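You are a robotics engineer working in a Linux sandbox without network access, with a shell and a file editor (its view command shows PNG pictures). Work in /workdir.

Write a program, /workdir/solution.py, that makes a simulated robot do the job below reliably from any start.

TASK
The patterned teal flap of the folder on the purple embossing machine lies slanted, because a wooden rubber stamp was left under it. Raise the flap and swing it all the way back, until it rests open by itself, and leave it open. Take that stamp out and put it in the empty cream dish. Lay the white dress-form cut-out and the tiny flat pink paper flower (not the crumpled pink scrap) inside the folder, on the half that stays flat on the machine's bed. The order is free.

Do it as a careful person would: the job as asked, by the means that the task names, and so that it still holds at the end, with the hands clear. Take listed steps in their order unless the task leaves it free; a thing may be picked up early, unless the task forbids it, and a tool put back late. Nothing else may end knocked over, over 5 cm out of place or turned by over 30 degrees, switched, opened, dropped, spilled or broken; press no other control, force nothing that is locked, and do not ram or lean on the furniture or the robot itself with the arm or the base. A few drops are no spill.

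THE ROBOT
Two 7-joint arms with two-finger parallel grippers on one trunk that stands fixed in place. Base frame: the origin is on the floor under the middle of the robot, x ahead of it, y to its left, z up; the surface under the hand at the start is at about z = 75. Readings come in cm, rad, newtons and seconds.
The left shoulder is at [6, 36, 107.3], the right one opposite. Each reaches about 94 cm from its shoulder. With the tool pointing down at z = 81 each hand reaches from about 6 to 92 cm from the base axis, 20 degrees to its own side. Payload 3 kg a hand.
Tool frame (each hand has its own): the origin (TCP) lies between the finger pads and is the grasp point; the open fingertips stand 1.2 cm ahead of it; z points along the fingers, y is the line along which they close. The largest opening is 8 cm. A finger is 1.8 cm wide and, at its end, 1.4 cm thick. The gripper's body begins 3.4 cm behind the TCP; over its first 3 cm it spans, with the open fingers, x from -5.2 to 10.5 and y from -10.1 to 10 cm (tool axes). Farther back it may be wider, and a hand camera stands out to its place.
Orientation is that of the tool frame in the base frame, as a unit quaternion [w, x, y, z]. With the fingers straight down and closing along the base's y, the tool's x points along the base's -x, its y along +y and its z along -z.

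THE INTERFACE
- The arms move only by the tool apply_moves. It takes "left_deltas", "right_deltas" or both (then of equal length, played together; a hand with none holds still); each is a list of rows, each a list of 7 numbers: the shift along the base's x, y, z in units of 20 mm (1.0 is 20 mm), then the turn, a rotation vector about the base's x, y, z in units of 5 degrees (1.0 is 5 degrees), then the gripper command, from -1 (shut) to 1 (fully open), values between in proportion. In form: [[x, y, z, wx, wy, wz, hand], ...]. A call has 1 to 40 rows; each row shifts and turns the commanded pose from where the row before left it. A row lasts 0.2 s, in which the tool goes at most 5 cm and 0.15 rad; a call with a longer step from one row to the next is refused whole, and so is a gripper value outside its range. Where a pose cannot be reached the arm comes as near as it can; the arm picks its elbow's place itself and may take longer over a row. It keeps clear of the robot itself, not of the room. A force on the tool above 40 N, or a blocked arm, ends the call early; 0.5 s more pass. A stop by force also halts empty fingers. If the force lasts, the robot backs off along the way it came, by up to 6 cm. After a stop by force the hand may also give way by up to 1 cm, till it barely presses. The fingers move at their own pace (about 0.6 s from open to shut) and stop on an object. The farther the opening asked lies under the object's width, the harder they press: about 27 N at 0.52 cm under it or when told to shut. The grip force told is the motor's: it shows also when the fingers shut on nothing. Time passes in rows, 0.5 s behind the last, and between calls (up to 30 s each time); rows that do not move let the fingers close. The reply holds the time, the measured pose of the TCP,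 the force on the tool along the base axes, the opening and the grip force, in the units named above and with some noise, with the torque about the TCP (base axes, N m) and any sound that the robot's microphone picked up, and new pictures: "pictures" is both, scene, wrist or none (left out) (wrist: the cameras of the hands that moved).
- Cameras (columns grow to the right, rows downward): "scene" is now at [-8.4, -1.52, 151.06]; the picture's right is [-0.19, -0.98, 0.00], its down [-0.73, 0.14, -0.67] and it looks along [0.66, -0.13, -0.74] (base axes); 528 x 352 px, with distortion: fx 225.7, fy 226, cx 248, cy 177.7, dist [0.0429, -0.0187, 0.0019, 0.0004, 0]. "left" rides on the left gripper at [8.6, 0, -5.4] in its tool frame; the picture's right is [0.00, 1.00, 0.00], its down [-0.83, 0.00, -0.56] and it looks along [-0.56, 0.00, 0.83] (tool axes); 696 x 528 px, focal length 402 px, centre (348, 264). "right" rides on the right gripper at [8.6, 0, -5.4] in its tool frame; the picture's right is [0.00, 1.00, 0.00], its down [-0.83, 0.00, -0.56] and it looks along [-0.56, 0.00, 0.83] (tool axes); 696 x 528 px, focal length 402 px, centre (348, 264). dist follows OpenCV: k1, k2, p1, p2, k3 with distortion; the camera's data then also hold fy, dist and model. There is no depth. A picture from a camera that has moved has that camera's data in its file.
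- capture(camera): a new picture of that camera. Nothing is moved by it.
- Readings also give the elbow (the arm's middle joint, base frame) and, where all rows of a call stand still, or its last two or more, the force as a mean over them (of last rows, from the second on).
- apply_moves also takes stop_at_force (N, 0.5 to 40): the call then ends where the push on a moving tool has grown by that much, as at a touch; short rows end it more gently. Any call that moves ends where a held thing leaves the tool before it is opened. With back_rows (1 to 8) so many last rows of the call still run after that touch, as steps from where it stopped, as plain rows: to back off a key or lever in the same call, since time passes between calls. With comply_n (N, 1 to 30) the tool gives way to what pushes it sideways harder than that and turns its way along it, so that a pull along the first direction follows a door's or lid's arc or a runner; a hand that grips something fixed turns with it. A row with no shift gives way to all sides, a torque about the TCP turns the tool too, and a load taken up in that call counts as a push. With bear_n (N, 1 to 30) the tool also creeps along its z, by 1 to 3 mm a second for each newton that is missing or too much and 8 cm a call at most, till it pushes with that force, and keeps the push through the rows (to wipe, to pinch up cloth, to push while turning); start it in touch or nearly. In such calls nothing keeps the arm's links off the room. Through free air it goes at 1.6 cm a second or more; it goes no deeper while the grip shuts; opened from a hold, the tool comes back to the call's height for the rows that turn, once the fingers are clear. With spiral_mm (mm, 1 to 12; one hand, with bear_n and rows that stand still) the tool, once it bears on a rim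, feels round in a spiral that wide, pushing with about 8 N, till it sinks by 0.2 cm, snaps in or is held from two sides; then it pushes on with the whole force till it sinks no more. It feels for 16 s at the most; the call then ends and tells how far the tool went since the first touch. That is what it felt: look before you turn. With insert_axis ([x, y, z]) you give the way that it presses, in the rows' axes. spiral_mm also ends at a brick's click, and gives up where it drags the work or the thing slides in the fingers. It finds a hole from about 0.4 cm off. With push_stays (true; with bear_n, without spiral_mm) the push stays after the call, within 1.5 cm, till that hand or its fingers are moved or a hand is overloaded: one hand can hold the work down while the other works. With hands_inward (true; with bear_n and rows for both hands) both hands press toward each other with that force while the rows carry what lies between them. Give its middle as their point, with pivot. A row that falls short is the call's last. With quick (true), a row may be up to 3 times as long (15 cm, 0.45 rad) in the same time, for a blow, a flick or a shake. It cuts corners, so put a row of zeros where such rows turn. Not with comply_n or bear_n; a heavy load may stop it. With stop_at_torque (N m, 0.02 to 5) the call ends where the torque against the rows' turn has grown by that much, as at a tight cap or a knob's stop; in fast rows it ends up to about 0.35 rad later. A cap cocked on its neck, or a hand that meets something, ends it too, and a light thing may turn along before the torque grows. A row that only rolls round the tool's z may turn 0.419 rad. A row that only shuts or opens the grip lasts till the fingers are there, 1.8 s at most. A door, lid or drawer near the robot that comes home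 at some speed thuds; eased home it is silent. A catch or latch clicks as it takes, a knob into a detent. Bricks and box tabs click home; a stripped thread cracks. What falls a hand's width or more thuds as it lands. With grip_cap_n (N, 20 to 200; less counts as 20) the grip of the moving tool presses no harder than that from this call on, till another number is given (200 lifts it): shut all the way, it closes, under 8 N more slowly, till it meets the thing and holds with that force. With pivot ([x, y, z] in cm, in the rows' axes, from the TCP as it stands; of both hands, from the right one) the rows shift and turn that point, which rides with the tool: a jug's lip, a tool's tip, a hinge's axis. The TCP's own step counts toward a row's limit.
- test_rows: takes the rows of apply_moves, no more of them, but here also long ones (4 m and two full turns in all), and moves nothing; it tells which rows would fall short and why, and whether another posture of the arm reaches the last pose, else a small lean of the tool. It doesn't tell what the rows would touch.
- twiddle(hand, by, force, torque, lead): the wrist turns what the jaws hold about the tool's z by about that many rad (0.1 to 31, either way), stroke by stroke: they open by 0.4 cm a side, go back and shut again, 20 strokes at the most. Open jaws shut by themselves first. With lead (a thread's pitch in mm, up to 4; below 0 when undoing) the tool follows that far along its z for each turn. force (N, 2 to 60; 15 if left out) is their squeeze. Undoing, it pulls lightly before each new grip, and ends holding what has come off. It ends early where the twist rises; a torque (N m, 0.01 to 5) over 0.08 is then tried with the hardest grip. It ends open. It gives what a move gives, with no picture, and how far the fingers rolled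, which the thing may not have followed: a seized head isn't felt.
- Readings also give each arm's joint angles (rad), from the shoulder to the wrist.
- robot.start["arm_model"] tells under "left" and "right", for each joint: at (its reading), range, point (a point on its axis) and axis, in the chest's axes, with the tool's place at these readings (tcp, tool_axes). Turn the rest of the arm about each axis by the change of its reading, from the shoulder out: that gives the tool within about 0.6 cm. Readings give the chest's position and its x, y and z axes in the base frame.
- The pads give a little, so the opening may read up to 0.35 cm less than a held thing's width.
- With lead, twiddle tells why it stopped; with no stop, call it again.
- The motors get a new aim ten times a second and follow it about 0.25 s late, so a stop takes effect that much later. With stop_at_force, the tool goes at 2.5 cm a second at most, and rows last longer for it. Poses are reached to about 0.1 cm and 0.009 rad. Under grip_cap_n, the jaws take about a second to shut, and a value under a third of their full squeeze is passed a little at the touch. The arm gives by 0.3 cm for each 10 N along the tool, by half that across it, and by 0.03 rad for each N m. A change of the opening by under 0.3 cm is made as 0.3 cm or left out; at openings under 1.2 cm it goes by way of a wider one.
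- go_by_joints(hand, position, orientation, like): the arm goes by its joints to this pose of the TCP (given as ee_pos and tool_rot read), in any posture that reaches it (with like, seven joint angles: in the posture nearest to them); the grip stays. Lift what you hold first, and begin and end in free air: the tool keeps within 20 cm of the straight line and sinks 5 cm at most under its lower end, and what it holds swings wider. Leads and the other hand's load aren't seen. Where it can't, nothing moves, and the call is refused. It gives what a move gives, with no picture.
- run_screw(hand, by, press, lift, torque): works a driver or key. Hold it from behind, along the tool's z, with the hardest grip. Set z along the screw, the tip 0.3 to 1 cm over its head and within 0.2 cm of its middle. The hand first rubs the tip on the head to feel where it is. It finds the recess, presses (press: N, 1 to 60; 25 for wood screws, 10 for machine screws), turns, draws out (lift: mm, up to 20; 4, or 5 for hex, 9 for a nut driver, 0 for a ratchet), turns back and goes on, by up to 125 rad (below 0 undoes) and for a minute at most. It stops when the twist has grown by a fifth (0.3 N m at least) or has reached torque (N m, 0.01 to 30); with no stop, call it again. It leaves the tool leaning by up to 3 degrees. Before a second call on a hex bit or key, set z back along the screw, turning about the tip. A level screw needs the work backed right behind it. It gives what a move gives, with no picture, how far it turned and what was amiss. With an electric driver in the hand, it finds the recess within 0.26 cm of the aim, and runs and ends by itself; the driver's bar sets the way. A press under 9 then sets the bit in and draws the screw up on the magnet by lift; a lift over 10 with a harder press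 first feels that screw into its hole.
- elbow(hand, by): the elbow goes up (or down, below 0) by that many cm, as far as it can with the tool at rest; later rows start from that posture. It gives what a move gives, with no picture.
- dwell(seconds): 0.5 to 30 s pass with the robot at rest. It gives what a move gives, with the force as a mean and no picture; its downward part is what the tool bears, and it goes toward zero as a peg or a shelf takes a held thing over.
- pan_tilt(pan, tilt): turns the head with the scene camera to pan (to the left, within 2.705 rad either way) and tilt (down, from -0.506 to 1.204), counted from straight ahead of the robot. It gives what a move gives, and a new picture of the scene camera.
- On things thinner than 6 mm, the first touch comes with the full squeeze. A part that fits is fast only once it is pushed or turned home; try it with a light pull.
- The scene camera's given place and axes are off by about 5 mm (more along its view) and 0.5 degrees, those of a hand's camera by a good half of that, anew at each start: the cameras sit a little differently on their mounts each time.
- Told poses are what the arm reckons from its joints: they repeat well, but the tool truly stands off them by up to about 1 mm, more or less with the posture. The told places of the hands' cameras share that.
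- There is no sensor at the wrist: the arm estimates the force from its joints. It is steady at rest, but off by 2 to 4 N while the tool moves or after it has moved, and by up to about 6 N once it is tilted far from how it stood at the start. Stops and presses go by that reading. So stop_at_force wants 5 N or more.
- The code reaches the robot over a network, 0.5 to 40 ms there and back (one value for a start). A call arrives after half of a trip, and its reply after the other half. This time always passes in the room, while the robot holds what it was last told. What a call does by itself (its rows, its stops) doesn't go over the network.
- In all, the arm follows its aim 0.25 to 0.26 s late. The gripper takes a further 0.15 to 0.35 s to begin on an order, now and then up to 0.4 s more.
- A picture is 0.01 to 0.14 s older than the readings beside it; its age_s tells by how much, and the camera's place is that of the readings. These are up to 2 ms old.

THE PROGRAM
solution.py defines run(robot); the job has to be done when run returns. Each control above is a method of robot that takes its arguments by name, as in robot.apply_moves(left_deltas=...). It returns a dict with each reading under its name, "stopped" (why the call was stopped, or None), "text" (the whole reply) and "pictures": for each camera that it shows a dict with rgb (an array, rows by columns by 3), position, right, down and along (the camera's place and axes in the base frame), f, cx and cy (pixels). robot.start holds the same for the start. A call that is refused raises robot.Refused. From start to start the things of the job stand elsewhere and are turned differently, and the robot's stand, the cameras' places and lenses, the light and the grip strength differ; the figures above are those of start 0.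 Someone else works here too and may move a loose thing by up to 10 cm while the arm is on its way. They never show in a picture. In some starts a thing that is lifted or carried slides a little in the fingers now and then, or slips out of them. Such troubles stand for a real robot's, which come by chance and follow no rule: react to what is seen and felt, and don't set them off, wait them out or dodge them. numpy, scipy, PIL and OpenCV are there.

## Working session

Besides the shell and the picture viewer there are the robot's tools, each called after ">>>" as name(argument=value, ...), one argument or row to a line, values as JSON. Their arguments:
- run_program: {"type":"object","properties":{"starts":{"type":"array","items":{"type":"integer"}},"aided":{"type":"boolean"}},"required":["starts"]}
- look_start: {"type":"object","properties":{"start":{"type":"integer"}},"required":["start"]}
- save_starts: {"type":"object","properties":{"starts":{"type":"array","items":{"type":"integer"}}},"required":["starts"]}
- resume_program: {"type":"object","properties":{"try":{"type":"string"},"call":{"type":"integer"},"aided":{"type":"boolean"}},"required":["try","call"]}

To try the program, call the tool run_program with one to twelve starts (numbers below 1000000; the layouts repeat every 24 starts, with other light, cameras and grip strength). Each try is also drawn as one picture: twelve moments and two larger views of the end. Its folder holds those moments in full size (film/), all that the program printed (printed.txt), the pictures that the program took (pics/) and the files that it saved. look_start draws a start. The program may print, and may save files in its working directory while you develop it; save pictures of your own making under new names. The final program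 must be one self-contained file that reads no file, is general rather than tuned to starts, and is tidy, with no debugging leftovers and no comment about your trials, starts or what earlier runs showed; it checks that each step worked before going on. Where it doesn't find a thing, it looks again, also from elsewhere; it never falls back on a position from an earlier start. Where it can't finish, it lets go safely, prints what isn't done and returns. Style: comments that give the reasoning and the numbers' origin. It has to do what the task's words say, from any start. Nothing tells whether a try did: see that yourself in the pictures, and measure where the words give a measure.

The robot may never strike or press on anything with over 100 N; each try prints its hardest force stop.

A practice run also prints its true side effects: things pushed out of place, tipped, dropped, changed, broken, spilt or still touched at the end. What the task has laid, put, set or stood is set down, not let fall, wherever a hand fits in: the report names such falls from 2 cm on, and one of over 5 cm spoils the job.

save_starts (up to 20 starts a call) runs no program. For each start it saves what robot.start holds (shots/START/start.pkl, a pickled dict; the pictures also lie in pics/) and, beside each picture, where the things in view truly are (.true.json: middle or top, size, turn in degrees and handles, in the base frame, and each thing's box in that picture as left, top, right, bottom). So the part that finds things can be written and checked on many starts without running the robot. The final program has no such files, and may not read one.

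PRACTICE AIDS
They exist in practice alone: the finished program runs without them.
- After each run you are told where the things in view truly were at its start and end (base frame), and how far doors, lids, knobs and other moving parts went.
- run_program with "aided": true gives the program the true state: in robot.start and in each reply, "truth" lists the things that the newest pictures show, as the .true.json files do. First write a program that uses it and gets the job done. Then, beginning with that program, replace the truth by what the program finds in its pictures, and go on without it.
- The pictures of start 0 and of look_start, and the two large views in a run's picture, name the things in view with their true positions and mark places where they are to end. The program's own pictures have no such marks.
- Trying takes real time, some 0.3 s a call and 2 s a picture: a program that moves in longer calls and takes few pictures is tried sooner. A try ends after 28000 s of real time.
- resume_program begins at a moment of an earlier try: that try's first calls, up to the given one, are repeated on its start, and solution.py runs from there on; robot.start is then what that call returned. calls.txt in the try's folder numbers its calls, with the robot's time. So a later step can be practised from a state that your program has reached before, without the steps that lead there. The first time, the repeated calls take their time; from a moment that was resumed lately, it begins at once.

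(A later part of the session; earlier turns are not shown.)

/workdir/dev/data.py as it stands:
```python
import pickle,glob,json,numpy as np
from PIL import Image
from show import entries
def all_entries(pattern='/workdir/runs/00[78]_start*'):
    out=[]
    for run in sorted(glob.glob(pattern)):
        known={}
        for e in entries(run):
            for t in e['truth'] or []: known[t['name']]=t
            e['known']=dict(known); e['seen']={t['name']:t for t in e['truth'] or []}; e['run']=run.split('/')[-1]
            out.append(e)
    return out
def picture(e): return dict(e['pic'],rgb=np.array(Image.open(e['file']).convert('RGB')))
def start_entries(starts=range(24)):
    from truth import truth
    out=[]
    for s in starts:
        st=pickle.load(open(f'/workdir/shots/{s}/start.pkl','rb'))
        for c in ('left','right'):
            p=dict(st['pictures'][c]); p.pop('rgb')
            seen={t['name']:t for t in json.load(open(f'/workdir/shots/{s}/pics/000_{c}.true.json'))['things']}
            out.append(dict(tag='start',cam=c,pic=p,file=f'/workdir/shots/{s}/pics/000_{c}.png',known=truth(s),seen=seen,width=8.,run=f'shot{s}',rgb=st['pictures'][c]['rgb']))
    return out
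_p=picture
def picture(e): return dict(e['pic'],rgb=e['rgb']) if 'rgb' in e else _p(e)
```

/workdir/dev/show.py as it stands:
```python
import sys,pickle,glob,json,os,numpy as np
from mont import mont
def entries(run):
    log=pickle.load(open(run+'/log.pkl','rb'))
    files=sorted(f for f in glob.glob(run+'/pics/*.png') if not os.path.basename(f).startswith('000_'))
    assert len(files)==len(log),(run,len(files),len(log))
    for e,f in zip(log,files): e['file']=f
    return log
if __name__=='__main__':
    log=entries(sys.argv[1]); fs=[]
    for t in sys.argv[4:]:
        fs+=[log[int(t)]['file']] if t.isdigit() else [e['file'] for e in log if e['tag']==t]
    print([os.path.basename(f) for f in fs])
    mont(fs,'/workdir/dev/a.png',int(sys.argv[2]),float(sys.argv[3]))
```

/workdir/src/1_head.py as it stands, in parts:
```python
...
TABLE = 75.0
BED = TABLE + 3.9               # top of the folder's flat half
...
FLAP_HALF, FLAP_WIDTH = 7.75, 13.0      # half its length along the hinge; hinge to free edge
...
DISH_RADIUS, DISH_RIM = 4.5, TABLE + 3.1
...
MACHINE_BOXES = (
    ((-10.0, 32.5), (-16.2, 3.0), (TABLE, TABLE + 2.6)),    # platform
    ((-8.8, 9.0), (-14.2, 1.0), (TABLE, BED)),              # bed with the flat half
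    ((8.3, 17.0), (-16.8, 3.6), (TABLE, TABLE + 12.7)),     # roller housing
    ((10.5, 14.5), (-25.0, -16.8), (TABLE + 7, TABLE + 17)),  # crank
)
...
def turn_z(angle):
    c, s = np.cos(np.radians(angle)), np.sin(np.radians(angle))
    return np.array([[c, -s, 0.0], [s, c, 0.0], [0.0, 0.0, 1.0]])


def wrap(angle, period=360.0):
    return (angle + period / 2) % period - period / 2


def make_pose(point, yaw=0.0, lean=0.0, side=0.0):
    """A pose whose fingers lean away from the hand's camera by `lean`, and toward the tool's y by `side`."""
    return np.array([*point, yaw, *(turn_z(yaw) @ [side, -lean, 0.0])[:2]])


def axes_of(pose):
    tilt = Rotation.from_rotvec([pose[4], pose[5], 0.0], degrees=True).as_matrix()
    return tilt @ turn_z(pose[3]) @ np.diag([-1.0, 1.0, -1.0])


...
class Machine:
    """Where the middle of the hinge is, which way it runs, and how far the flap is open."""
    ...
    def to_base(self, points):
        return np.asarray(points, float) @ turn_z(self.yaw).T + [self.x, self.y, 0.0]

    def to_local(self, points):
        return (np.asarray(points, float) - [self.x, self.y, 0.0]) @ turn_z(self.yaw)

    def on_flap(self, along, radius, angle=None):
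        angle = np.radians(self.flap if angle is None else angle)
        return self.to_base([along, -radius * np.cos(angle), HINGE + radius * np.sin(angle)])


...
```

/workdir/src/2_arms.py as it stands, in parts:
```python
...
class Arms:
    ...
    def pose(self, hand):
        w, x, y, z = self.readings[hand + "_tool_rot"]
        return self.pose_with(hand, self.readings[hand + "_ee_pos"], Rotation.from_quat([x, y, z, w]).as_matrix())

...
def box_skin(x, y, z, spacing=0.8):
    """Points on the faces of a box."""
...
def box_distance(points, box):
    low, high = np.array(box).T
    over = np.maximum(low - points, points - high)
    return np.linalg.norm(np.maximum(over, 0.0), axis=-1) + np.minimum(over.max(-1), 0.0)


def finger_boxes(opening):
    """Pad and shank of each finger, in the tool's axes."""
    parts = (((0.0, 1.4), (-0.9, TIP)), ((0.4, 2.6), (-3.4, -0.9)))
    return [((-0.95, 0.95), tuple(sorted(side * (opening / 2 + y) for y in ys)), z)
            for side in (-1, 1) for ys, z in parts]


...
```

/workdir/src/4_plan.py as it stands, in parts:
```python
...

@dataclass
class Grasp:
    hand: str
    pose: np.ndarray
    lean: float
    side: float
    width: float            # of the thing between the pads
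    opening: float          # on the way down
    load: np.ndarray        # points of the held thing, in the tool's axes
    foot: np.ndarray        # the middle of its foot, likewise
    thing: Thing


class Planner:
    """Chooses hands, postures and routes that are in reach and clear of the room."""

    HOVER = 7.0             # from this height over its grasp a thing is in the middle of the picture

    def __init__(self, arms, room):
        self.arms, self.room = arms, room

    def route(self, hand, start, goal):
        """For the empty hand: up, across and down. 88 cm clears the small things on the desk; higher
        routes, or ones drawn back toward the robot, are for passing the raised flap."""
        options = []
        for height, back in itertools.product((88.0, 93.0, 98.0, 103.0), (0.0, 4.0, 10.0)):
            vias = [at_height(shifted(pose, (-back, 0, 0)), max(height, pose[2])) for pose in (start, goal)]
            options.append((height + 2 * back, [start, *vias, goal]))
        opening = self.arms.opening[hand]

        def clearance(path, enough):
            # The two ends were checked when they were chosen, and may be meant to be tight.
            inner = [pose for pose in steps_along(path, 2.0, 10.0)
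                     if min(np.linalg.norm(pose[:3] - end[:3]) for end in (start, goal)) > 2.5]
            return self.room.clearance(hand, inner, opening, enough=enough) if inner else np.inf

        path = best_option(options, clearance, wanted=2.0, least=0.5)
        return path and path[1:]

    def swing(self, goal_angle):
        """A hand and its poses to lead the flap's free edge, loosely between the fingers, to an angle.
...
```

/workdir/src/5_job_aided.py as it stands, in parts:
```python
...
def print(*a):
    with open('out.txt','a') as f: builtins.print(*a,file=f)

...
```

```bash
cd /workdir; sed -i "s#00\[78\]_start\*#00[789]_start*#" dev/data.py; cat > src/3_eyes.py <<'E'
# ---------------------------------------------------------------- seeing

class View:
    """A picture of a hand's camera as log brightness and two log colour ratios, which shadows
    hardly change. The fingers' grey shanks give the white balance."""

    def __init__(self, picture, pose, opening, load=None):
        self.position = np.array(picture["position"])
        self.axes = np.array([picture[name] for name in ("right", "down", "along")])
        self.focal, self.centre = picture["f"], np.array([picture["cx"], picture["cy"]])
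        self.burnt = picture["rgb"][..., 1] > 250
        logs = np.log(cv2.GaussianBlur(picture["rgb"].astype(np.float32), (0, 0), 0.8) + 3.0)
        self.colours = np.dstack([logs[..., 1], logs[..., 0] - logs[..., 1], logs[..., 2] - logs[..., 1]])

        def seen(points):
            return self.project(points @ axes_of(pose).T + pose[:3])

        shanks = seen(np.array([[0.95, side * (opening / 2 + 1.3), -1.65] for side in (-1, 1)])).astype(int)
        patches = [self.colours[v - 12:v + 12, u - 12:u + 12, 1:].reshape(-1, 2) for u, v in shanks]
        self.colours[..., 1:] -= np.median(np.vstack(patches), axis=0)
        own = np.zeros(self.burnt.shape, np.uint8)
        for points in [box_skin(*box, 9.0) for box in finger_boxes(opening)] + ([] if load is None else [load]):
            cv2.fillConvexPoly(own, cv2.convexHull(seen(points).astype(np.int32)), 1)
        self.free = cv2.dilate(own, np.ones((21, 21), np.uint8)) == 0

    def project(self, points):
        ahead = (points - self.position) @ self.axes.T
        return self.centre + self.focal * ahead[..., :2] / np.maximum(ahead[..., 2:], 0.5)

    def on_level(self, pixel, z):
        ray = np.array([*(pixel - self.centre) / self.focal, 1.0]) @ self.axes
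        return self.position + ray * (z - self.position[2]) / ray[2]

    def teal(self):
        """From -1 (not teal) to 1; the folder's red-to-green ratio is -0.18, that of grey 0.02."""
        vote = np.clip((-0.06 - self.colours[..., 1]) / 0.05, -1.0, 1.0)
        return np.where(self.burnt, np.maximum(vote, 0.0), vote) * self.free


def folder_sheets(machine):
    """The corners of the flat half and of the flap."""
    return [np.array([machine.on_flap(side * FLAP_HALF, radius, angle) for side, radius in
                      ((-1, 0.0), (1, 0.0), (1, FLAP_WIDTH), (-1, FLAP_WIDTH))]) for angle in (0.0, machine.flap)]


def fit_machine(views, guess):
    """Lays the folder's two sheets over what is teal in the views. Returns the machine, and the
    share of its outline's area that is teal, less what is not."""
    votes = [cv2.resize(view.teal(), None, fx=0.5, fy=0.5, interpolation=cv2.INTER_AREA) for view in views]

    def covers(machine):
        for view, vote in zip(views, votes):
            cover = np.zeros(vote.shape, np.uint8)
            for sheet in folder_sheets(machine):
                cv2.fillConvexPoly(cover, np.round((view.project(sheet) - 0.5) * 8).astype(np.int32), 1, shift=4)
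            yield vote[cover > 0]

    def misfit(values):
        return -sum(inside.sum() for inside in covers(Machine(*values)))

    fits = []
    for flap in (20.0, 60.0, 100.0, 150.0):
        values = np.array([guess.x, guess.y, guess.yaw, flap])
        for spread in (1.0, 0.3):
            simplex = values + spread * np.vstack([np.zeros(4), np.diag([2.0, 2.0, 4.0, 12.0])])
            fit = optimize.minimize(misfit, values, method="Nelder-Mead",
                                    options=dict(initial_simplex=simplex, xatol=0.05, fatol=5.0))
            values = fit.x
        fits.append((fit.fun, Machine(*values)))
    machine = min(fits, key=lambda pair: pair[0])[1]
    inside = np.concatenate(list(covers(machine)))
    return machine, inside.sum() / (np.abs(inside).sum() + 1000.0)
E
cat > dev/pt.py <<'E'
import sys,time,numpy as np,pickle
sys.path.insert(0,'/workdir/dev')
exec(''.join(open('/workdir/src/'+f).read() for f in ['1_head.py','2_arms.py','3_eyes.py']))
from data import *
np.set_printoptions(precision=2,suppress=True,linewidth=200)
def V(e): return View(picture(e),np.array(e['pose']),e['width'])
def TM(e):
    t=e['known']['embossing folder lid']; return Machine(t['pivot'][0],t['pivot'][1],0.,t['now'])
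E
cat > dev/t_machine.py <<'E'
from pt import *
E_=all_entries(); res={}
for i,e in enumerate(E_):
    if e['tag'] in('first','upright','stamp_done','open','flower_done'):
        vs=[V(e),V(E_[i+2])]; m=TM(E_[i+2]); t=time.time()
        f,q=fit_machine(vs,Machine(m.x+2,m.y-2,0,0))
        d=[f.x-m.x,f.y-m.y,f.yaw,f.flap-m.flap,q,time.time()-t]; res.setdefault(e['tag'],[]).append(d)
        if abs(d[0])>.5 or abs(d[1])>.5 or abs(d[3])>4: print(e['run'],e['tag'],np.array(d))
for k,v in res.items(): print(k,np.mean(v,0),np.std(v,0),np.min(v,0)[4])
E
cd dev; time python3 t_machine.py
```

```text
007_start7 first [-0.67 -0.49 -0.22 -0.8   0.69  0.23]
007_start7 flower_done [  4.56 -10.47   1.91 124.42   0.64   0.22]
008_start8 upright [-1.14  1.03  9.16 -4.01  0.51  0.26]
009_start26 first [-0.17 -0.55 -0.4   1.83  0.92  0.25]
009_start29 stamp_done [-0.51  0.21  0.96 -1.3   0.83  0.19]
009_start30 upright [-0.55  0.32  0.68 -1.01  0.62  0.19]
009_start34 first [-0.61 -0.03 -0.75  1.4   0.91  0.23]
009_start34 upright [-0.72  0.24  0.33 -1.98  0.61  0.19]
009_start34 stamp_done [-0.84  0.18  1.57 -1.08  0.81  0.23]
009_start34 open [-0.62  0.15 -0.39 -1.51  0.93  0.22]
009_start34 flower_done [-0.61  0.19 -0.03 -2.05  0.85  0.24]
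009_start35 upright [-0.07  0.54  1.79 -0.69  0.63  0.23]
009_start39 first [-0.59  0.07 -0.35  0.51  0.9   0.24]
009_start39 upright [-0.62  0.36  0.41 -2.1   0.63  0.21]
009_start39 stamp_done [-0.72  0.33  0.23 -2.09  0.82  0.2 ]
009_start39 open [-0.51  0.31 -0.56 -2.22  0.93  0.2 ]
009_start42 upright [-0.54  0.55  5.79  0.13  0.69  0.21]
first [-0.16 -0.13 -0.21  1.59  0.91  0.22] [0.25 0.2  0.28 0.77 0.05 0.02] 0.6904628872871399
upright [-0.36  0.21  1.78 -0.86  0.64  0.22] [0.28 0.29 2.19 1.03 0.05 0.02] 0.5135833621025085
stamp_done [-0.29  0.08  0.87 -0.27  0.82  0.23] [0.26 0.19 0.6  0.86 0.04 0.02] 0.6844363212585449
open [-0.16  0.02 -0.17 -0.79  0.94  0.24] [0.22 0.21 0.28 1.11 0.02 0.02] 0.8963097333908081
flower_done [ 0.09 -0.5   0.02  5.69  0.85  0.24] [ 1.08  2.36  0.6  28.    0.05  0.02] 0.6370395421981812
real	0m25.644s
user	0m25.616s
sys	0m0.164s
```

```bash
cd /workdir/dev; cat > t_vis.py <<'E'
from pt import *
E_=all_entries(); ims=[]
for a in sys.argv[1:]:
    r,t=a.split(':')
    e=[e for e in E_ if e['run'].endswith('start'+r) and e['tag']==t][0]; v=V(e)
    im=picture(e)['rgb'].copy(); tl=np.dstack([(v.teal()*127+128).astype(np.uint8)]*3)
    for s in folder_sheets(TM(e)): cv2.polylines(tl,[v.project(s).astype(np.int32)],True,(255,0,0),1)
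    ims.append(np.vstack([im,tl]))
Image.fromarray(cv2.resize(np.hstack(ims),None,fx=.6,fy=.6,interpolation=cv2.INTER_AREA)).save('a.png')
E
python3 t_vis.py 7:first_near 7:flower_done_near 8:upright_near 34:first_near
```

```text
Traceback (most recent call last):
  File "/workdir/dev/t_vis.py", line 5, in <module>
    e=[e for e in E_ if e['run'].endswith('start'+r) and e['tag']==t][0]; v=V(e)
      ~~~~~~~~~~~~~~~~~~~~~~~~~~~~~~~~~~~~~~~~~~~~~~~~~~~~~~~~~~~~~~~^^^
IndexError: list index out of range
```

View /workdir/dev/a.png

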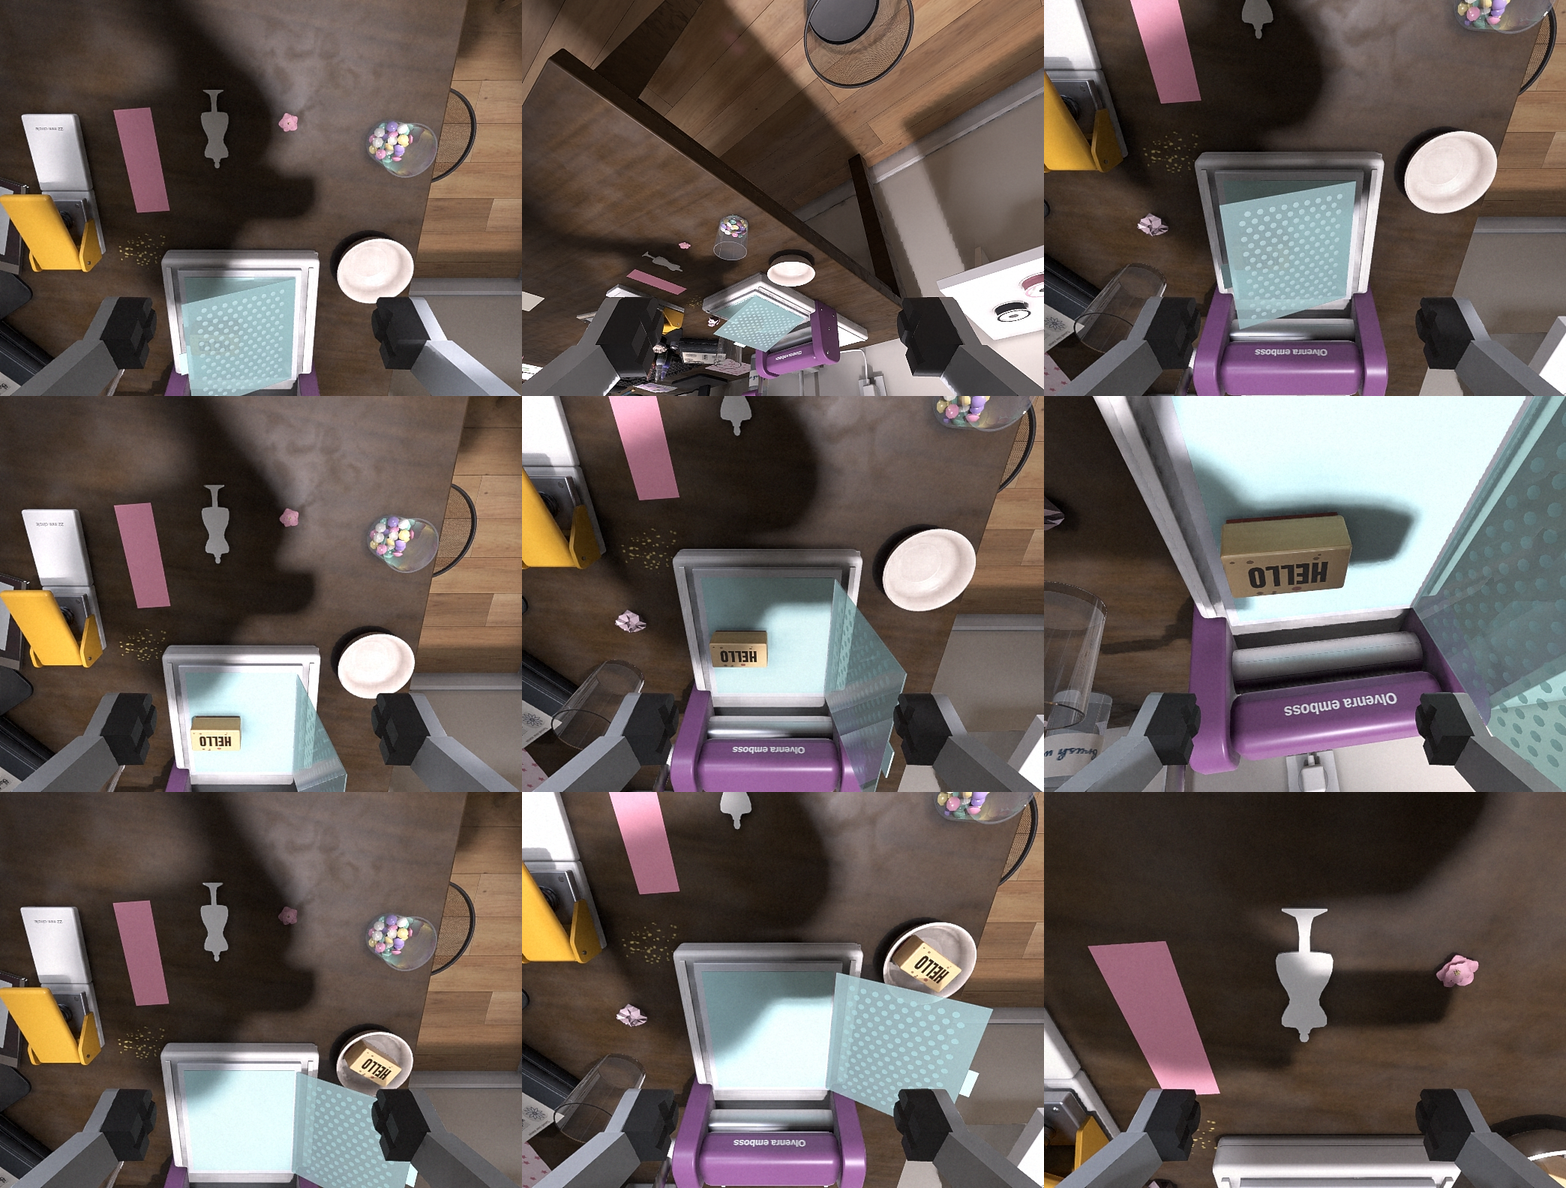

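```bash
cd /workdir/dev; python3 -c "
from data import *
print([e['tag'] for e in all_entries('/workdir/runs/007*')])"; python3 t_vis.py 7:first 7:flower_done 8:upright_near 34:first_near && echo ok
```

```text
['first', 'first_other', 'flap_before', 'flap_after', 'upright', 'upright_other', 'hover_stamp', 'down_stamp', 'lifted_stamp', 'over_stamp', 'put_stamp', 'after_stamp', 'stamp_done', 'stamp_done_other', 'flap_before', 'flap_after', 'open', 'open_other', 'hover_form', 'down_form', 'lifted_form', 'over_form', 'put_form', 'after_form', 'form_done', 'form_done_other', 'hover_flower', 'down_flower', 'lifted_flower', 'over_flower', 'put_flower', 'after_flower', 'flower_done', 'flower_done_other']
ok
```

View /workdir/dev/a.png

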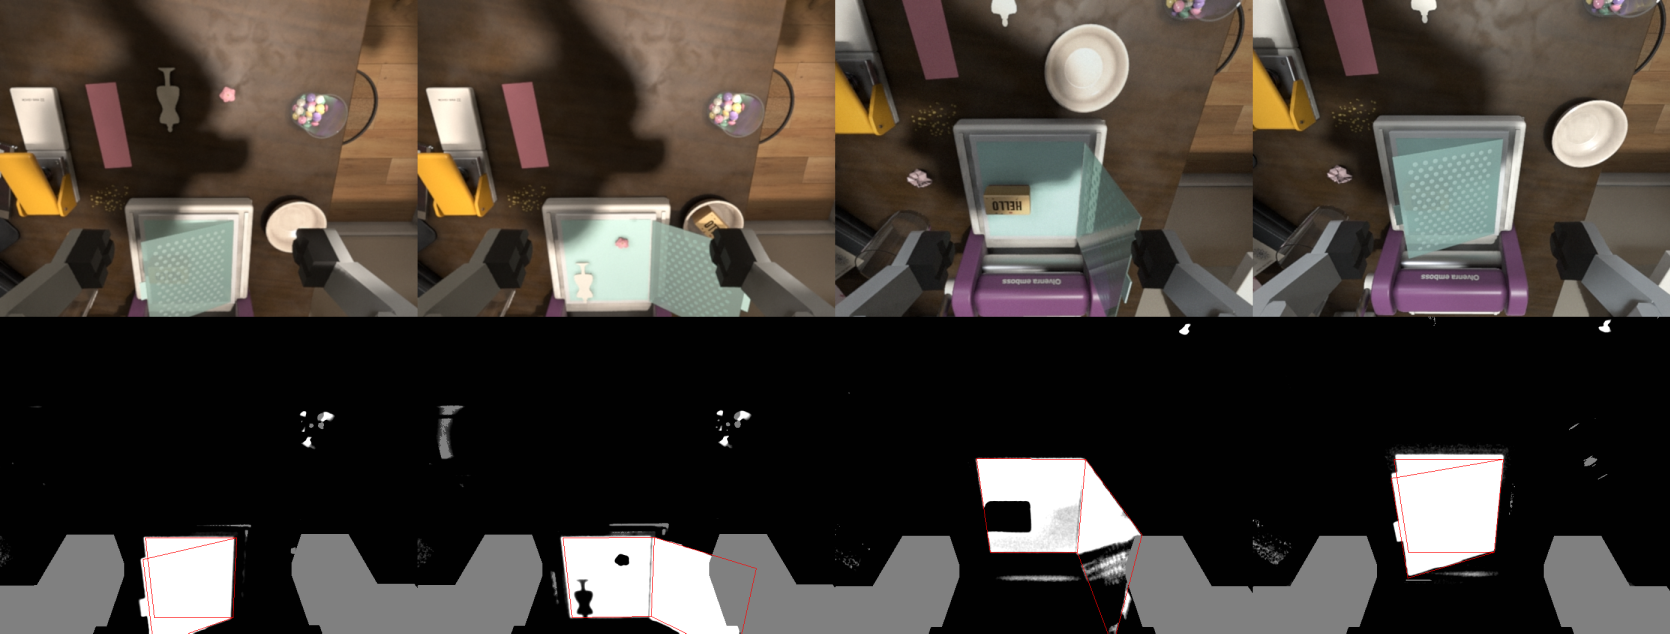

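```bash
cd /workdir/dev; cat > t_rect.py <<'E'
from pt import *
E_=all_entries()
def rect(e,c,z,w,h,px=.025):
    v=V(e); g=np.stack(np.meshgrid(np.arange(-w,w,px),np.arange(-h,h,px)),-1)
    P=np.dstack([g+c[:2],np.full(g.shape[:2],z)]); uv=v.project(P).astype(np.float32)
    im=cv2.remap(picture(e)['rgb'],uv[...,0],uv[...,1],cv2.INTER_LINEAR)
    for k in range(int(-w),int(w)+1): im[::6,min(int((k+w)/px),im.shape[1]-1)]=(255,0,0) if k else (0,255,0)
    for k in range(int(-h),int(h)+1): im[min(int((k+h)/px),im.shape[0]-1),::6]=(255,0,0) if k else (0,255,0)
    return im
rows=[]
for r in ('3','26','36'):
    g=lambda t:[e for e in E_ if e['run'].endswith('start'+r) and e['tag']==t][0]
    e=g('hover_form'); a=rect(e,np.array(e['known']['chipboard dress form']['centre']),75.3,5,2.5)
    e=g('hover_flower'); b=rect(e,np.array(e['known']['paper flower']['centre']),75.3,2.5,2.5)
    e=g('hover_stamp'); c=rect(e,np.array(e['known']['rubber stamp']['centre']),81.5,4,4,.04)
    e=g('first_near'); d=rect(e,np.array(e['known']['crumpled paper scrap']['centre']),75.3,2.5,2.5)
    e=g('first'); f=rect(e,np.array(e['known']['paper flower']['centre']),75.3,2.5,2.5)
    h=rect(e,np.array(e['known']['bead tub']['centre']),75.3,5,5,.05)
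    rows.append(np.hstack([a,b,c,d,f,h]))
Image.fromarray(np.vstack(rows)).save('a.png')
E
python3 t_rect.py && echo ok
```

```text
ok
```

View /workdir/dev/a.png

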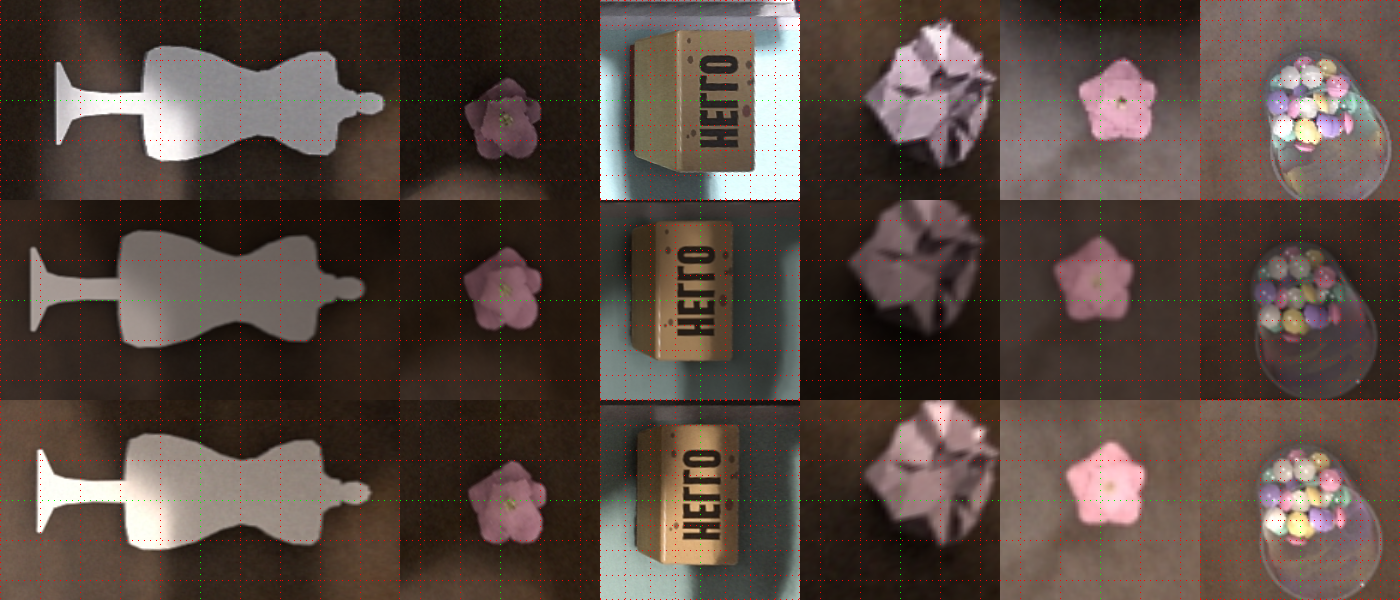

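```bash
cd /workdir/dev; cat > t_fing.py <<'E'
from pt import *
E_=all_entries(); rows=[]
for r in ('3','26','36','8'):
    g=lambda t:[e for e in E_ if e['run'].endswith('start'+r) and e['tag']==t][0]
    row=[]
    for t in('first',):
        im=picture(g(t))['rgb']; im=((im/255.)**.6*255).astype(np.uint8)
        row+=[im[370:,40:240],im[370:,456:656]]
    rows.append(np.hstack(row))
im=cv2.resize(np.vstack([np.hstack(rows[:2]),np.hstack(rows[2:])]),None,fx=2,fy=2,interpolation=cv2.INTER_CUBIC)
Image.fromarray(im).save('a.png')
E
python3 t_fing.py && echo ok
```

```text
ok
```

View /workdir/dev/a.png

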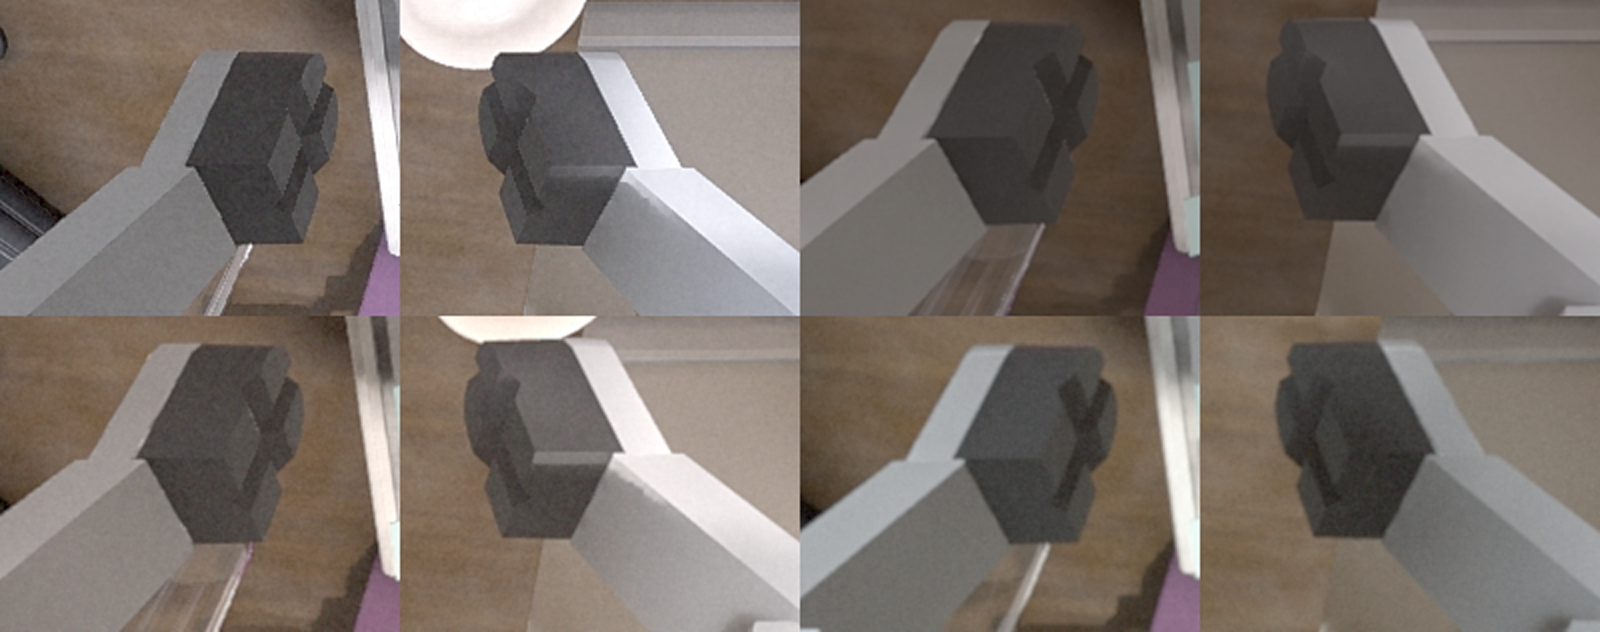

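```bash
cd /workdir/dev; cat > t_cal.py <<'E'
from pt import *
def marks(rgb):
    out=[]
    grey=np.log(cv2.GaussianBlur(rgb[...,1].astype(np.float32),(0,0),1.0)+3)
    for side in (1,-1):
        g=grey[:,::side]; fall=np.clip(np.roll(g,2,1)-np.roll(g,-2,1),-.6,.6)
        k=np.zeros((101,101),np.uint8); cv2.polylines(k,[np.array([[73,1],[50,50],[71,85]])],False,255,1,cv2.LINE_AA)
        sc=cv2.filter2D(fall,-1,k/k.sum())[410:490,90:170]
        v,u=np.unravel_index(sc.argmax(),sc.shape); u+=90
        out+=[u if side==1 else 695-u,v+410,sc.max()]
    return out
if __name__=='__main__':
  R={}
  for e in all_entries():
    if e['width']>7.9: R.setdefault((e['run'],e['cam']),[]).append(marks(picture(e)['rgb']))
  for k,v in R.items():
    if k[1]=='right': print(k,len(v),np.median(v,0),np.std(v,0)[[0,1,3,4]],np.min(v,0)[[2,5]])
  S=np.array([marks(e['rgb']) for e in start_entries()]); print(S.mean(0),S.std(0),S.min(0),S.max(0))
  print(np.mean([np.median(v,0) for v in R.values()],0))
E
python3 t_cal.py
```

```text
('007_start7', 'right') 14 [110.5  436.     0.59 563.   433.     0.59] [0.5  0.   0.49 0.48] [0.59 0.58]
('008_start1', 'right') 20 [105.   444.     0.59 582.   444.     0.59] [0.3  0.48 0.   0.  ] [0.59 0.59]
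('008_start14', 'right') 20 [125.   434.     0.6  586.   436.     0.59] [0.3 0.  0.  0.3] [0.59 0.55]
('008_start17', 'right') 17 [111.   437.     0.59 588.   438.     0.59] [0.42 0.5  0.49 0.42] [0.59 0.58]
('008_start22', 'right') 24 [114.   448.     0.6  590.   446.     0.59] [0.   0.33 0.48 0.5 ] [0.59 0.57]
('008_start3', 'right') 20 [133.   449.     0.6  572.   449.     0.59] [0.49 0.48 0.43 0.5 ] [0.59 0.59]
('008_start8', 'right') 6 [126.   436.     0.6  585.   437.     0.59] [0. 0. 0. 0.] [0.59 0.59]
('009_start26', 'right') 20 [105.   437.     0.59 569.   434.     0.6 ] [0.66 0.4  0.4  0.  ] [0.58 0.58]
('009_start28', 'right') 2 [121.   416.     0.59 568.   416.5    0.58] [0.  0.  0.  0.5] [0.59 0.57]
('009_start29', 'right') 20 [133.   428.     0.6  573.   427.     0.59] [0.36 0.22 0.4  0.4 ] [0.6  0.58]
('009_start30', 'right') 8 [105.   427.     0.59 588.   428.     0.58] [0.33 0.   0.33 0.  ] [0.57 0.57]
('009_start33', 'right') 20 [120.   445.     0.6  593.   443.     0.59] [0.4 0.  0.4 0. ] [0.59 0.57]
('009_start34', 'right') 14 [ 97.   446.     0.58 572.   447.     0.59] [0.7  0.46 0.49 0.45] [0.56 0.59]
('009_start35', 'right') 20 [118.5  449.     0.59 592.   448.     0.59] [0.5  0.3  0.22 0.3 ] [0.59 0.57]
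('009_start36', 'right') 20 [110.   439.     0.6  566.   435.     0.59] [0.3  0.22 0.46 0.46] [0.59 0.58]
('009_start39', 'right') 20 [126.   418.5    0.59 574.   420.     0.59] [0.36 0.5  0.44 0.3 ] [0.59 0.58]
('009_start40', 'right') 20 [117.   439.     0.59 592.   439.     0.58] [0.4  0.   0.4  0.46] [0.59 0.57]
('009_start42', 'right') 20 [113.   454.     0.59 598.   453.     0.57] [0.48 0.46 0.   0.46] [0.59 0.52]
('009_start43', 'right') 20 [ 90.   463.     0.58 583.   462.     0.59] [0.   0.   0.4  0.43] [0.57 0.59]
[113.67 438.02   0.59 585.92 438.33   0.57] [10.4   8.2   0.01  9.67  8.16  0.05] [ 91.   416.     0.53 563.   417.     0.28] [133.  459.    0.6 605.  457.    0.6]
[116.5  437.89   0.59 584.37 437.83   0.59]
```

```bash
cd /workdir; python3 - <<'E'
s=open('src/3_eyes.py').read()
s=s.replace('''    def __init__(self, picture, pose, opening, load=None):
        self.position = np.array(picture["position"])
''','''    def __init__(self, picture, pose, opening, load=None):
        self.pose = pose
        self.position = np.array(picture["position"], float)
''')
s=s.replace('''    def on_level(self, pixel, z):
        ray = np.array([*(pixel - self.centre) / self.focal, 1.0]) @ self.axes
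        return self.position + ray * (z - self.position[2]) / ray[2]
''','''    def ray(self, pixel):
        ray = np.array([*(pixel - self.centre) / self.focal, 1.0]) @ self.axes
        return ray / np.linalg.norm(ray)

    def on_level(self, point, z):
        """Where the line of sight through the point is at height z."""
        ray = point - self.position
        return self.position + ray * (z - self.position[2]) / ray[..., 2:]

    def mount_error(self):
        """How far the camera is from its told place, in the tool's axes. Each wide-open finger shows
        a "<" where its black pad meets the grey shank, and the corner's place on the tool is known."""
        axes = axes_of(self.pose)
        across, targets = [], []
        for side in (1, -1):
            grey = self.colours[:, ::side, 0]
            fall = np.clip(np.roll(grey, 2, 1) - np.roll(grey, -2, 1), -0.6, 0.6)
            mark = cv2.polylines(np.zeros((101, 101), np.float32), [np.array([[73, 1], [50, 50], [71, 85]])], False, 1.0)
            fit = cv2.filter2D(fall, -1, mark)[398:478, 75:155]     # 40 px, or 0.8 cm, round its usual place
            v, u = np.add(np.unravel_index(fit.argmax(), fit.shape), (398, 75))
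            ray = self.ray(np.array([u if side == 1 else grey.shape[1] - 1 - u, v])) @ axes
            across.append(np.eye(3) - np.outer(ray, ray))
            targets.append(across[-1] @ [0.9, -4.9 * side, -0.47])
        return np.linalg.solve(sum(across), sum(targets)) - (self.position - self.pose[:3]) @ axes

    def from_above(self, middle, reach, pixel):
        """The picture as a map of the level of `middle`: its points, colours and what of it is seen."""
        ticks = np.arange(-round(reach / pixel), round(reach / pixel) + 1) * pixel
        points = middle + np.dstack([*np.meshgrid(ticks, ticks), np.zeros((len(ticks),) * 2)])
        where = self.project(points).astype(np.float32)
        blur = 0.4 * pixel * self.focal / np.linalg.norm(middle - self.position)
        colours = cv2.remap(cv2.GaussianBlur(self.colours, (0, 0), blur), where, None, cv2.INTER_LINEAR,
                            borderMode=cv2.BORDER_REPLICATE)
        return points, colours, cv2.remap(self.free.astype(np.float32), where, None, cv2.INTER_NEAREST)
''')
s+='''

@dataclass
class Looks:
    """The outline of a thing's top round the point where it is held, the turn after which that
    repeats, its size, and its two colour ratios."""
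    outline: np.ndarray
    period: float
    size: tuple
    colour: tuple


def rosette(radius, petals=0.0):
    angles = np.radians(np.arange(0, 360, 6))
    return (radius + petals * np.cos(5 * angles))[:, None] * np.column_stack([np.cos(angles), np.sin(angles)])


# One side of the dress form, from its foot over hips, waist and bust to its neck.
FORM_SIDE = np.array([(-4.7, 1.03), (-4.55, 1.03), (-4.3, 0.45), (-3.7, 0.28), (-2.55, 0.25), (-2.5, 1.05),
                      (-2.35, 1.33), (-1.8, 1.43), (-1.0, 1.3), (0.2, 0.85), (0.7, 0.87), (1.5, 1.25), (2.05, 1.3),
                      (2.35, 1.13), (2.45, 0.38), (2.9, 0.2), (3.2, 0.3), (3.5, 0.22), (3.65, 0.05)])
LOOKS = {
    "form": Looks(np.vstack([FORM_SIDE, FORM_SIDE[::-1] * (1, -1)]), 360, (8.4, 2.4, 0.3), (0.02, -0.03)),
    "flower": Looks(rosette(0.92, 0.1), 72, (2.0, 2.0, 0.5), (0.26, 0.06)),
    "stamp": Looks(np.array([(1, 1), (-1, 1), (-1, -1), (1, -1)]) * (2.85, 1.55), 180, (5.8, 3.2, 2.6), (0.14, -0.29)),
    "dish": Looks(rosette(DISH_RADIUS), 6, (9.0, 9.0, DISH_RIM - TABLE), (0.07, -0.06)),
}


def slopes(image):
    image = cv2.GaussianBlur(image, (0, 0), 0.8)
    return cv2.Scharr(image, -1, 1, 0, scale=1 / 16) + 1j * cv2.Scharr(image, -1, 0, 1, scale=1 / 16)


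def match(view, looks, middle, reach, pixel, yaws, sides=False):
    """How well the thing's top fits at each point of a map round `middle`, from 0 to 1, and at
    which yaw. An outline fits where sharp edges run along it, be they bright on dark or the other
    way, and the colour inside is right. With `sides`, the outline takes in the sides that show."""
    points, colours, seen = view.from_above(middle, reach, pixel)
    # Squaring doubles a slope's angle, so its sign drops out; all steps over about 0.15 count alike.
    squares = slopes(colours * np.float32([1, 3, 3])) ** 2
    edges = seen * squares.sum(-1) / (cv2.dilate(np.abs(squares).sum(-1), np.ones((5, 5))) + 0.15 ** 2)
    alike = seen * np.exp(-((colours[..., 1:] - np.float32(looks.colour)) ** 2).sum(-1) / (2 * 0.11 ** 2))
    best, best_yaw = np.zeros(seen.shape), np.zeros(seen.shape)
    for yaw in yaws:
        outline = looks.outline @ turn_z(yaw)[:2, :2].T
        if sides:
            foot = middle + np.column_stack([outline, np.full(len(outline), -looks.size[2])])
            both = np.vstack([outline, (view.on_level(foot, middle[2]) - middle)[:, :2]])
            outline = cv2.convexHull(both.astype(np.float32))[:, 0]
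        half = int(np.abs(outline).max() / pixel) + 4
        fine = np.zeros((8 * half + 4,) * 2, np.float32)
        cv2.fillPoly(fine, [np.round(outline / pixel * 4 + 4 * half + 1.5).astype(np.int32)], 1.0)
        inside = cv2.resize(fine, None, fx=0.25, fy=0.25, interpolation=cv2.INTER_AREA)
        rim = slopes(inside) ** 2

        def mean(image, weights):
            return cv2.filter2D(image.astype(np.float32), -1, weights, borderType=cv2.BORDER_CONSTANT)

        rim /= np.abs(rim).sum()
        inside /= inside.sum()
        fit = (mean(edges.real, rim.real) + mean(edges.imag, rim.imag)) / np.maximum(mean(seen, np.abs(rim)), 0.7)
        fit *= np.sqrt(np.clip(mean(alike, inside) / np.maximum(mean(seen, inside), 0.5), 0, 1))
        best_yaw[fit > best] = yaw
        best = np.maximum(best, fit)
    return points, best, best_yaw


def sightings(view, looks, middle, reach, allowed):
    """The few best fits within reach of `middle` whose points are allowed, first on a coarse map
    and then on a fine one, as (fit, top's middle, yaw)."""
    points, fits, yaws = match(view, looks, middle, reach, 0.2, np.arange(0, looks.period, 12))
    fits[~allowed(points) | (fits < ndimage.maximum_filter(fits, 9))] = 0
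    for flat in np.argsort(-fits, axis=None)[:3]:
        peak = np.unravel_index(flat, fits.shape)
        if fits[peak] > 0.12:
            stamp = looks is LOOKS["stamp"]
            turns = yaws[peak] + (np.arange(-12, 13, 2) if looks.period > 12 else np.zeros(1))
            near, fit, yaw = match(view, looks, points[peak], looks.size[0] / 2 + 3.0, 0.08, turns, stamp)
            fit[np.linalg.norm(near - points[peak], axis=-1) > (1.5 if stamp else 0.6)] = 0
            peak = np.unravel_index(fit.argmax(), fit.shape)
            yield fit[peak], near[peak], yaw[peak]
'''
open('src/3_eyes.py','w').write(s)
E
cat > dev/t_match.py <<'E'
from pt import *
from multiprocessing import Pool
cv2.setNumThreads(1)
N={'stamp':'rubber stamp','form':'chipboard dress form','flower':'paper flower','dish':'bead dish'}
def one(e):
    v=V(e); off=v.mount_error() if e['width']>7.9 else np.zeros(3); v.position=v.position+axes_of(v.pose)@off
    m=TM(e); out=[]
    for n in sys.argv[1].split(','):
        L=LOOKS[n]; t=e['known'].get(N[n])
        if t is None: continue
        top=t['foot_top_z'][0]+L.size[2]; c=np.array([*t['centre'][:2],top])
        if n=='form': c+=turn_z(t['yaw']+90)@[.5,0,0]
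        u,w=v.project(c).astype(int); vis=15<u<680 and 15<w<513 and v.free[w,u] and not(n=='stamp' and m.flap<60)
        S=[]
        for z,mid,reach in ((TABLE,(-15,-8),30),(BED,(0,-6.5),14))[:1 if n=='dish' else 2]:
            S+=list(sightings(v,L,m.to_base([*mid,z+L.size[2]]),reach,lambda p:np.ones(p.shape[:2],bool) if z==TABLE else box_distance(m.to_local(p)[...,:2],MACHINE_BOXES[1][:2])<0))
        if abs(top-L.size[2]-TABLE-1.1)<.5: S+=list(sightings(v,L,c,8,lambda p:np.ones(p.shape[:2],bool)))
        same=[s for s in S if np.linalg.norm(v.on_level(s[1],top)-c)<1.8]; good=[s for s in same if abs(s[1][2]-top)<.6]
        bad=[s for s in S if not any(s is x for x in same)]
        g=max(good,key=lambda s:s[0]) if good else None; b=max(bad,key=lambda s:s[0]) if bad else None
        err=g and np.r_[((g[1]-c)@axes_of(make_pose(c,v.pose[3])))[:2],wrap(g[2]-t['yaw']-(90 if n=='form' else 0),L.period)]
        out.append(dict(n=n,run=e['run'],tag=e['tag'],vis=vis,level=round(top-L.size[2]),good=g[0] if g else 0,err=err,bad=b[0] if b else 0,badat=b and m.to_local(b[1]),off=off))
    return out
tags=sys.argv[2].split(',')
E_=[e for e in all_entries() if e['tag'] in tags and not e['run'].startswith('007')]
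with Pool(2) as p: R=sum(p.map(one,E_),[])
pickle.dump(R,open('/tmp/match.pkl','wb'))
for key in sorted({(r['n'],r['tag'],r['level']) for r in R}):
    rs=[r for r in R if (r['n'],r['tag'],r['level'])==key]; vs=[r for r in rs if r['vis']]; es=np.array([r['err'] for r in vs if r['good']>0]).reshape(-1,3)
    b=max(rs,key=lambda r:r['bad'])
    print(*key,len(vs),'good',np.percentile([r['good'] for r in vs],[0,15,50]) if vs else '','bad %.2f'%b['bad'],b['badat'] is not None and b['badat'].round(0),'err',*((es.mean(0),es.std(0)) if len(es) else ()))
E
cd dev; time python3 t_match.py form,flower,stamp,dish first,upright_near,open,hover_stamp,hover_form,hover_flower,flower_done,flower_done_near
```

```text
dish first 75 16 good [0.56 0.6  0.63] bad 0.21 [-24.  13.  78.] err [ 0.14 -0.11 -0.56] [0.06 0.09 1.66]
dish flower_done 75 16 good [0.36 0.42 0.46] bad 0.21 [-24.  13.  78.] err [ 0.14 -0.09 -0.69] [0.07 0.1  1.76]
dish flower_done_near 75 18 good [0.33 0.35 0.53] bad 0.17 [ 2. 22. 78.] err [ 0.09 -0.12 -0.67] [0.06 0.12 1.86]
dish hover_flower 75 5 good [0.3  0.32 0.35] bad 0.16 [-20.  14.  78.] err [ 0.11  0.05 -1.  ] [0.1  0.04 2.1 ]
dish hover_form 75 0 good  bad 0.18 [-10. -11.  78.] err
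dish hover_stamp 75 0 good  bad 0.18 [ 15. -11.  78.] err
dish open 75 16 good [0.36 0.43 0.46] bad 0.22 [-23.  12.  78.] err [ 0.15 -0.09 -0.69] [0.07 0.11 1.76]
dish upright_near 75 18 good [0.57 0.62 0.65] bad 0.16 [ 13. -11.  78.] err [ 0.08 -0.13 -0.56] [0.06 0.13 1.77]
flower first 75 18 good [0.53 0.55 0.57] bad 0.24 [-12. -35.  76.] err [ 0.09 -0.05 -0.78] [0.06 0.1  1.36]
flower flower_done 75 1 good [0.55 0.55 0.55] bad 0.19 [-18. -33.  76.] err [ 0.1  -0.02 -4.  ] [0. 0. 0.]
flower flower_done 79 17 good [0.53 0.58 0.62] bad 0.23 [-18. -33.  76.] err [ 0.24 -0.03  0.  ] [0.12 0.11 1.14]
flower flower_done_near 75 0 good  bad 0.20 [ -0. -24.  76.] err
flower flower_done_near 79 17 good [0.57 0.58 0.6 ] bad 0.22 [ -1. -23.  76.] err [ 0.2  -0.06 -0.24] [0.09 0.11 1.21]
flower hover_flower 75 18 good [0.48 0.49 0.5 ] bad 0.24 [-24.   8.  76.] err [ 0.13  0.02 -2.56] [0.06 0.05 1.3 ]
flower hover_form 75 19 good [0.41 0.44 0.46] bad 0.32 [-16. -16.  76.] err [ 0.13 -0.07 -3.16] [0.06 0.05 0.99]
flower hover_stamp 75 0 good  bad 0.27 [ -1. -23.  76.] err
flower open 75 17 good [0.42 0.49 0.56] bad 0.23 [-18. -33.  76.] err [ 0.1  -0.05 -2.  ] [0.07 0.11 1.81]
flower upright_near 75 0 good  bad 0.22 [ -1. -23.  76.] err
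form first 75 18 good [0.46 0.48 0.52] bad 0.21 [-8. -1. 75.] err [-0.   -0.02  0.  ] [0.08 0.1  0.  ]
form flower_done 79 18 good [0.39 0.48 0.51] bad 0.22 [-7. -1. 75.] err [0.02 0.03 0.  ] [0.13 0.11 0.  ]
form flower_done_near 79 18 good [0.48 0.49 0.52] bad 0.22 [  8. -37.  75.] err [ 0.03 -0.    0.  ] [0.1 0.1 0. ]
form hover_flower 79 0 good  bad 0.22 [-6.  2. 75.] err
form hover_form 75 19 good [0.52 0.54 0.57] bad 0.21 [-4. -1. 75.] err [-0.03 -0.02  0.  ] [0.05 0.05 0.  ]
form hover_stamp 75 0 good  bad 0.23 [ -5. -16.  75.] err
form open 75 17 good [0.44 0.46 0.51] bad 0.22 [-7. -1. 75.] err [-0.01 -0.02  0.  ] [0.08 0.11 0.  ]
form upright_near 75 0 good  bad 0.21 [  0. -14.  79.] err
stamp first 79 0 good  bad 0.23 [  3. -19.  78.] err
stamp flower_done 76 16 good [0.4  0.42 0.46] bad 0.26 [-7.  7. 78.] err [-0.12  0.06  1.38] [0.08 0.14 1.45]
stamp flower_done_near 76 18 good [0.41 0.46 0.52] bad 0.35 [-21. -21.  78.] err [-0.04  0.06  1.  ] [0.05 0.14 1.15]
stamp hover_flower 76 4 good [0.31 0.32 0.34] bad 0.25 [-31.  -1.  78.] err [-0.61 -0.03  6.5 ] [0.54 0.08 3.84]
stamp hover_form 76 0 good  bad 0.21 [-16.  -9.  78.] err
stamp hover_stamp 79 17 good [0.33 0.41 0.49] bad 0.26 [  2. -12.  78.] err [ 0.11 -0.03  0.06] [0.11 0.08 0.24]
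stamp open 76 16 good [0.41 0.42 0.46] bad 0.26 [-7.  6. 78.] err [-0.14  0.09  1.25] [0.09 0.16 1.39]
stamp upright_near 79 18 good [0.4  0.41 0.44] bad 0.32 [-21. -21.  78.] err [ 0.15 -0.02 -0.22] [0.16 0.09 1.36]
real	4m2.768s
user	7m59.320s
sys	0m0.564s
```

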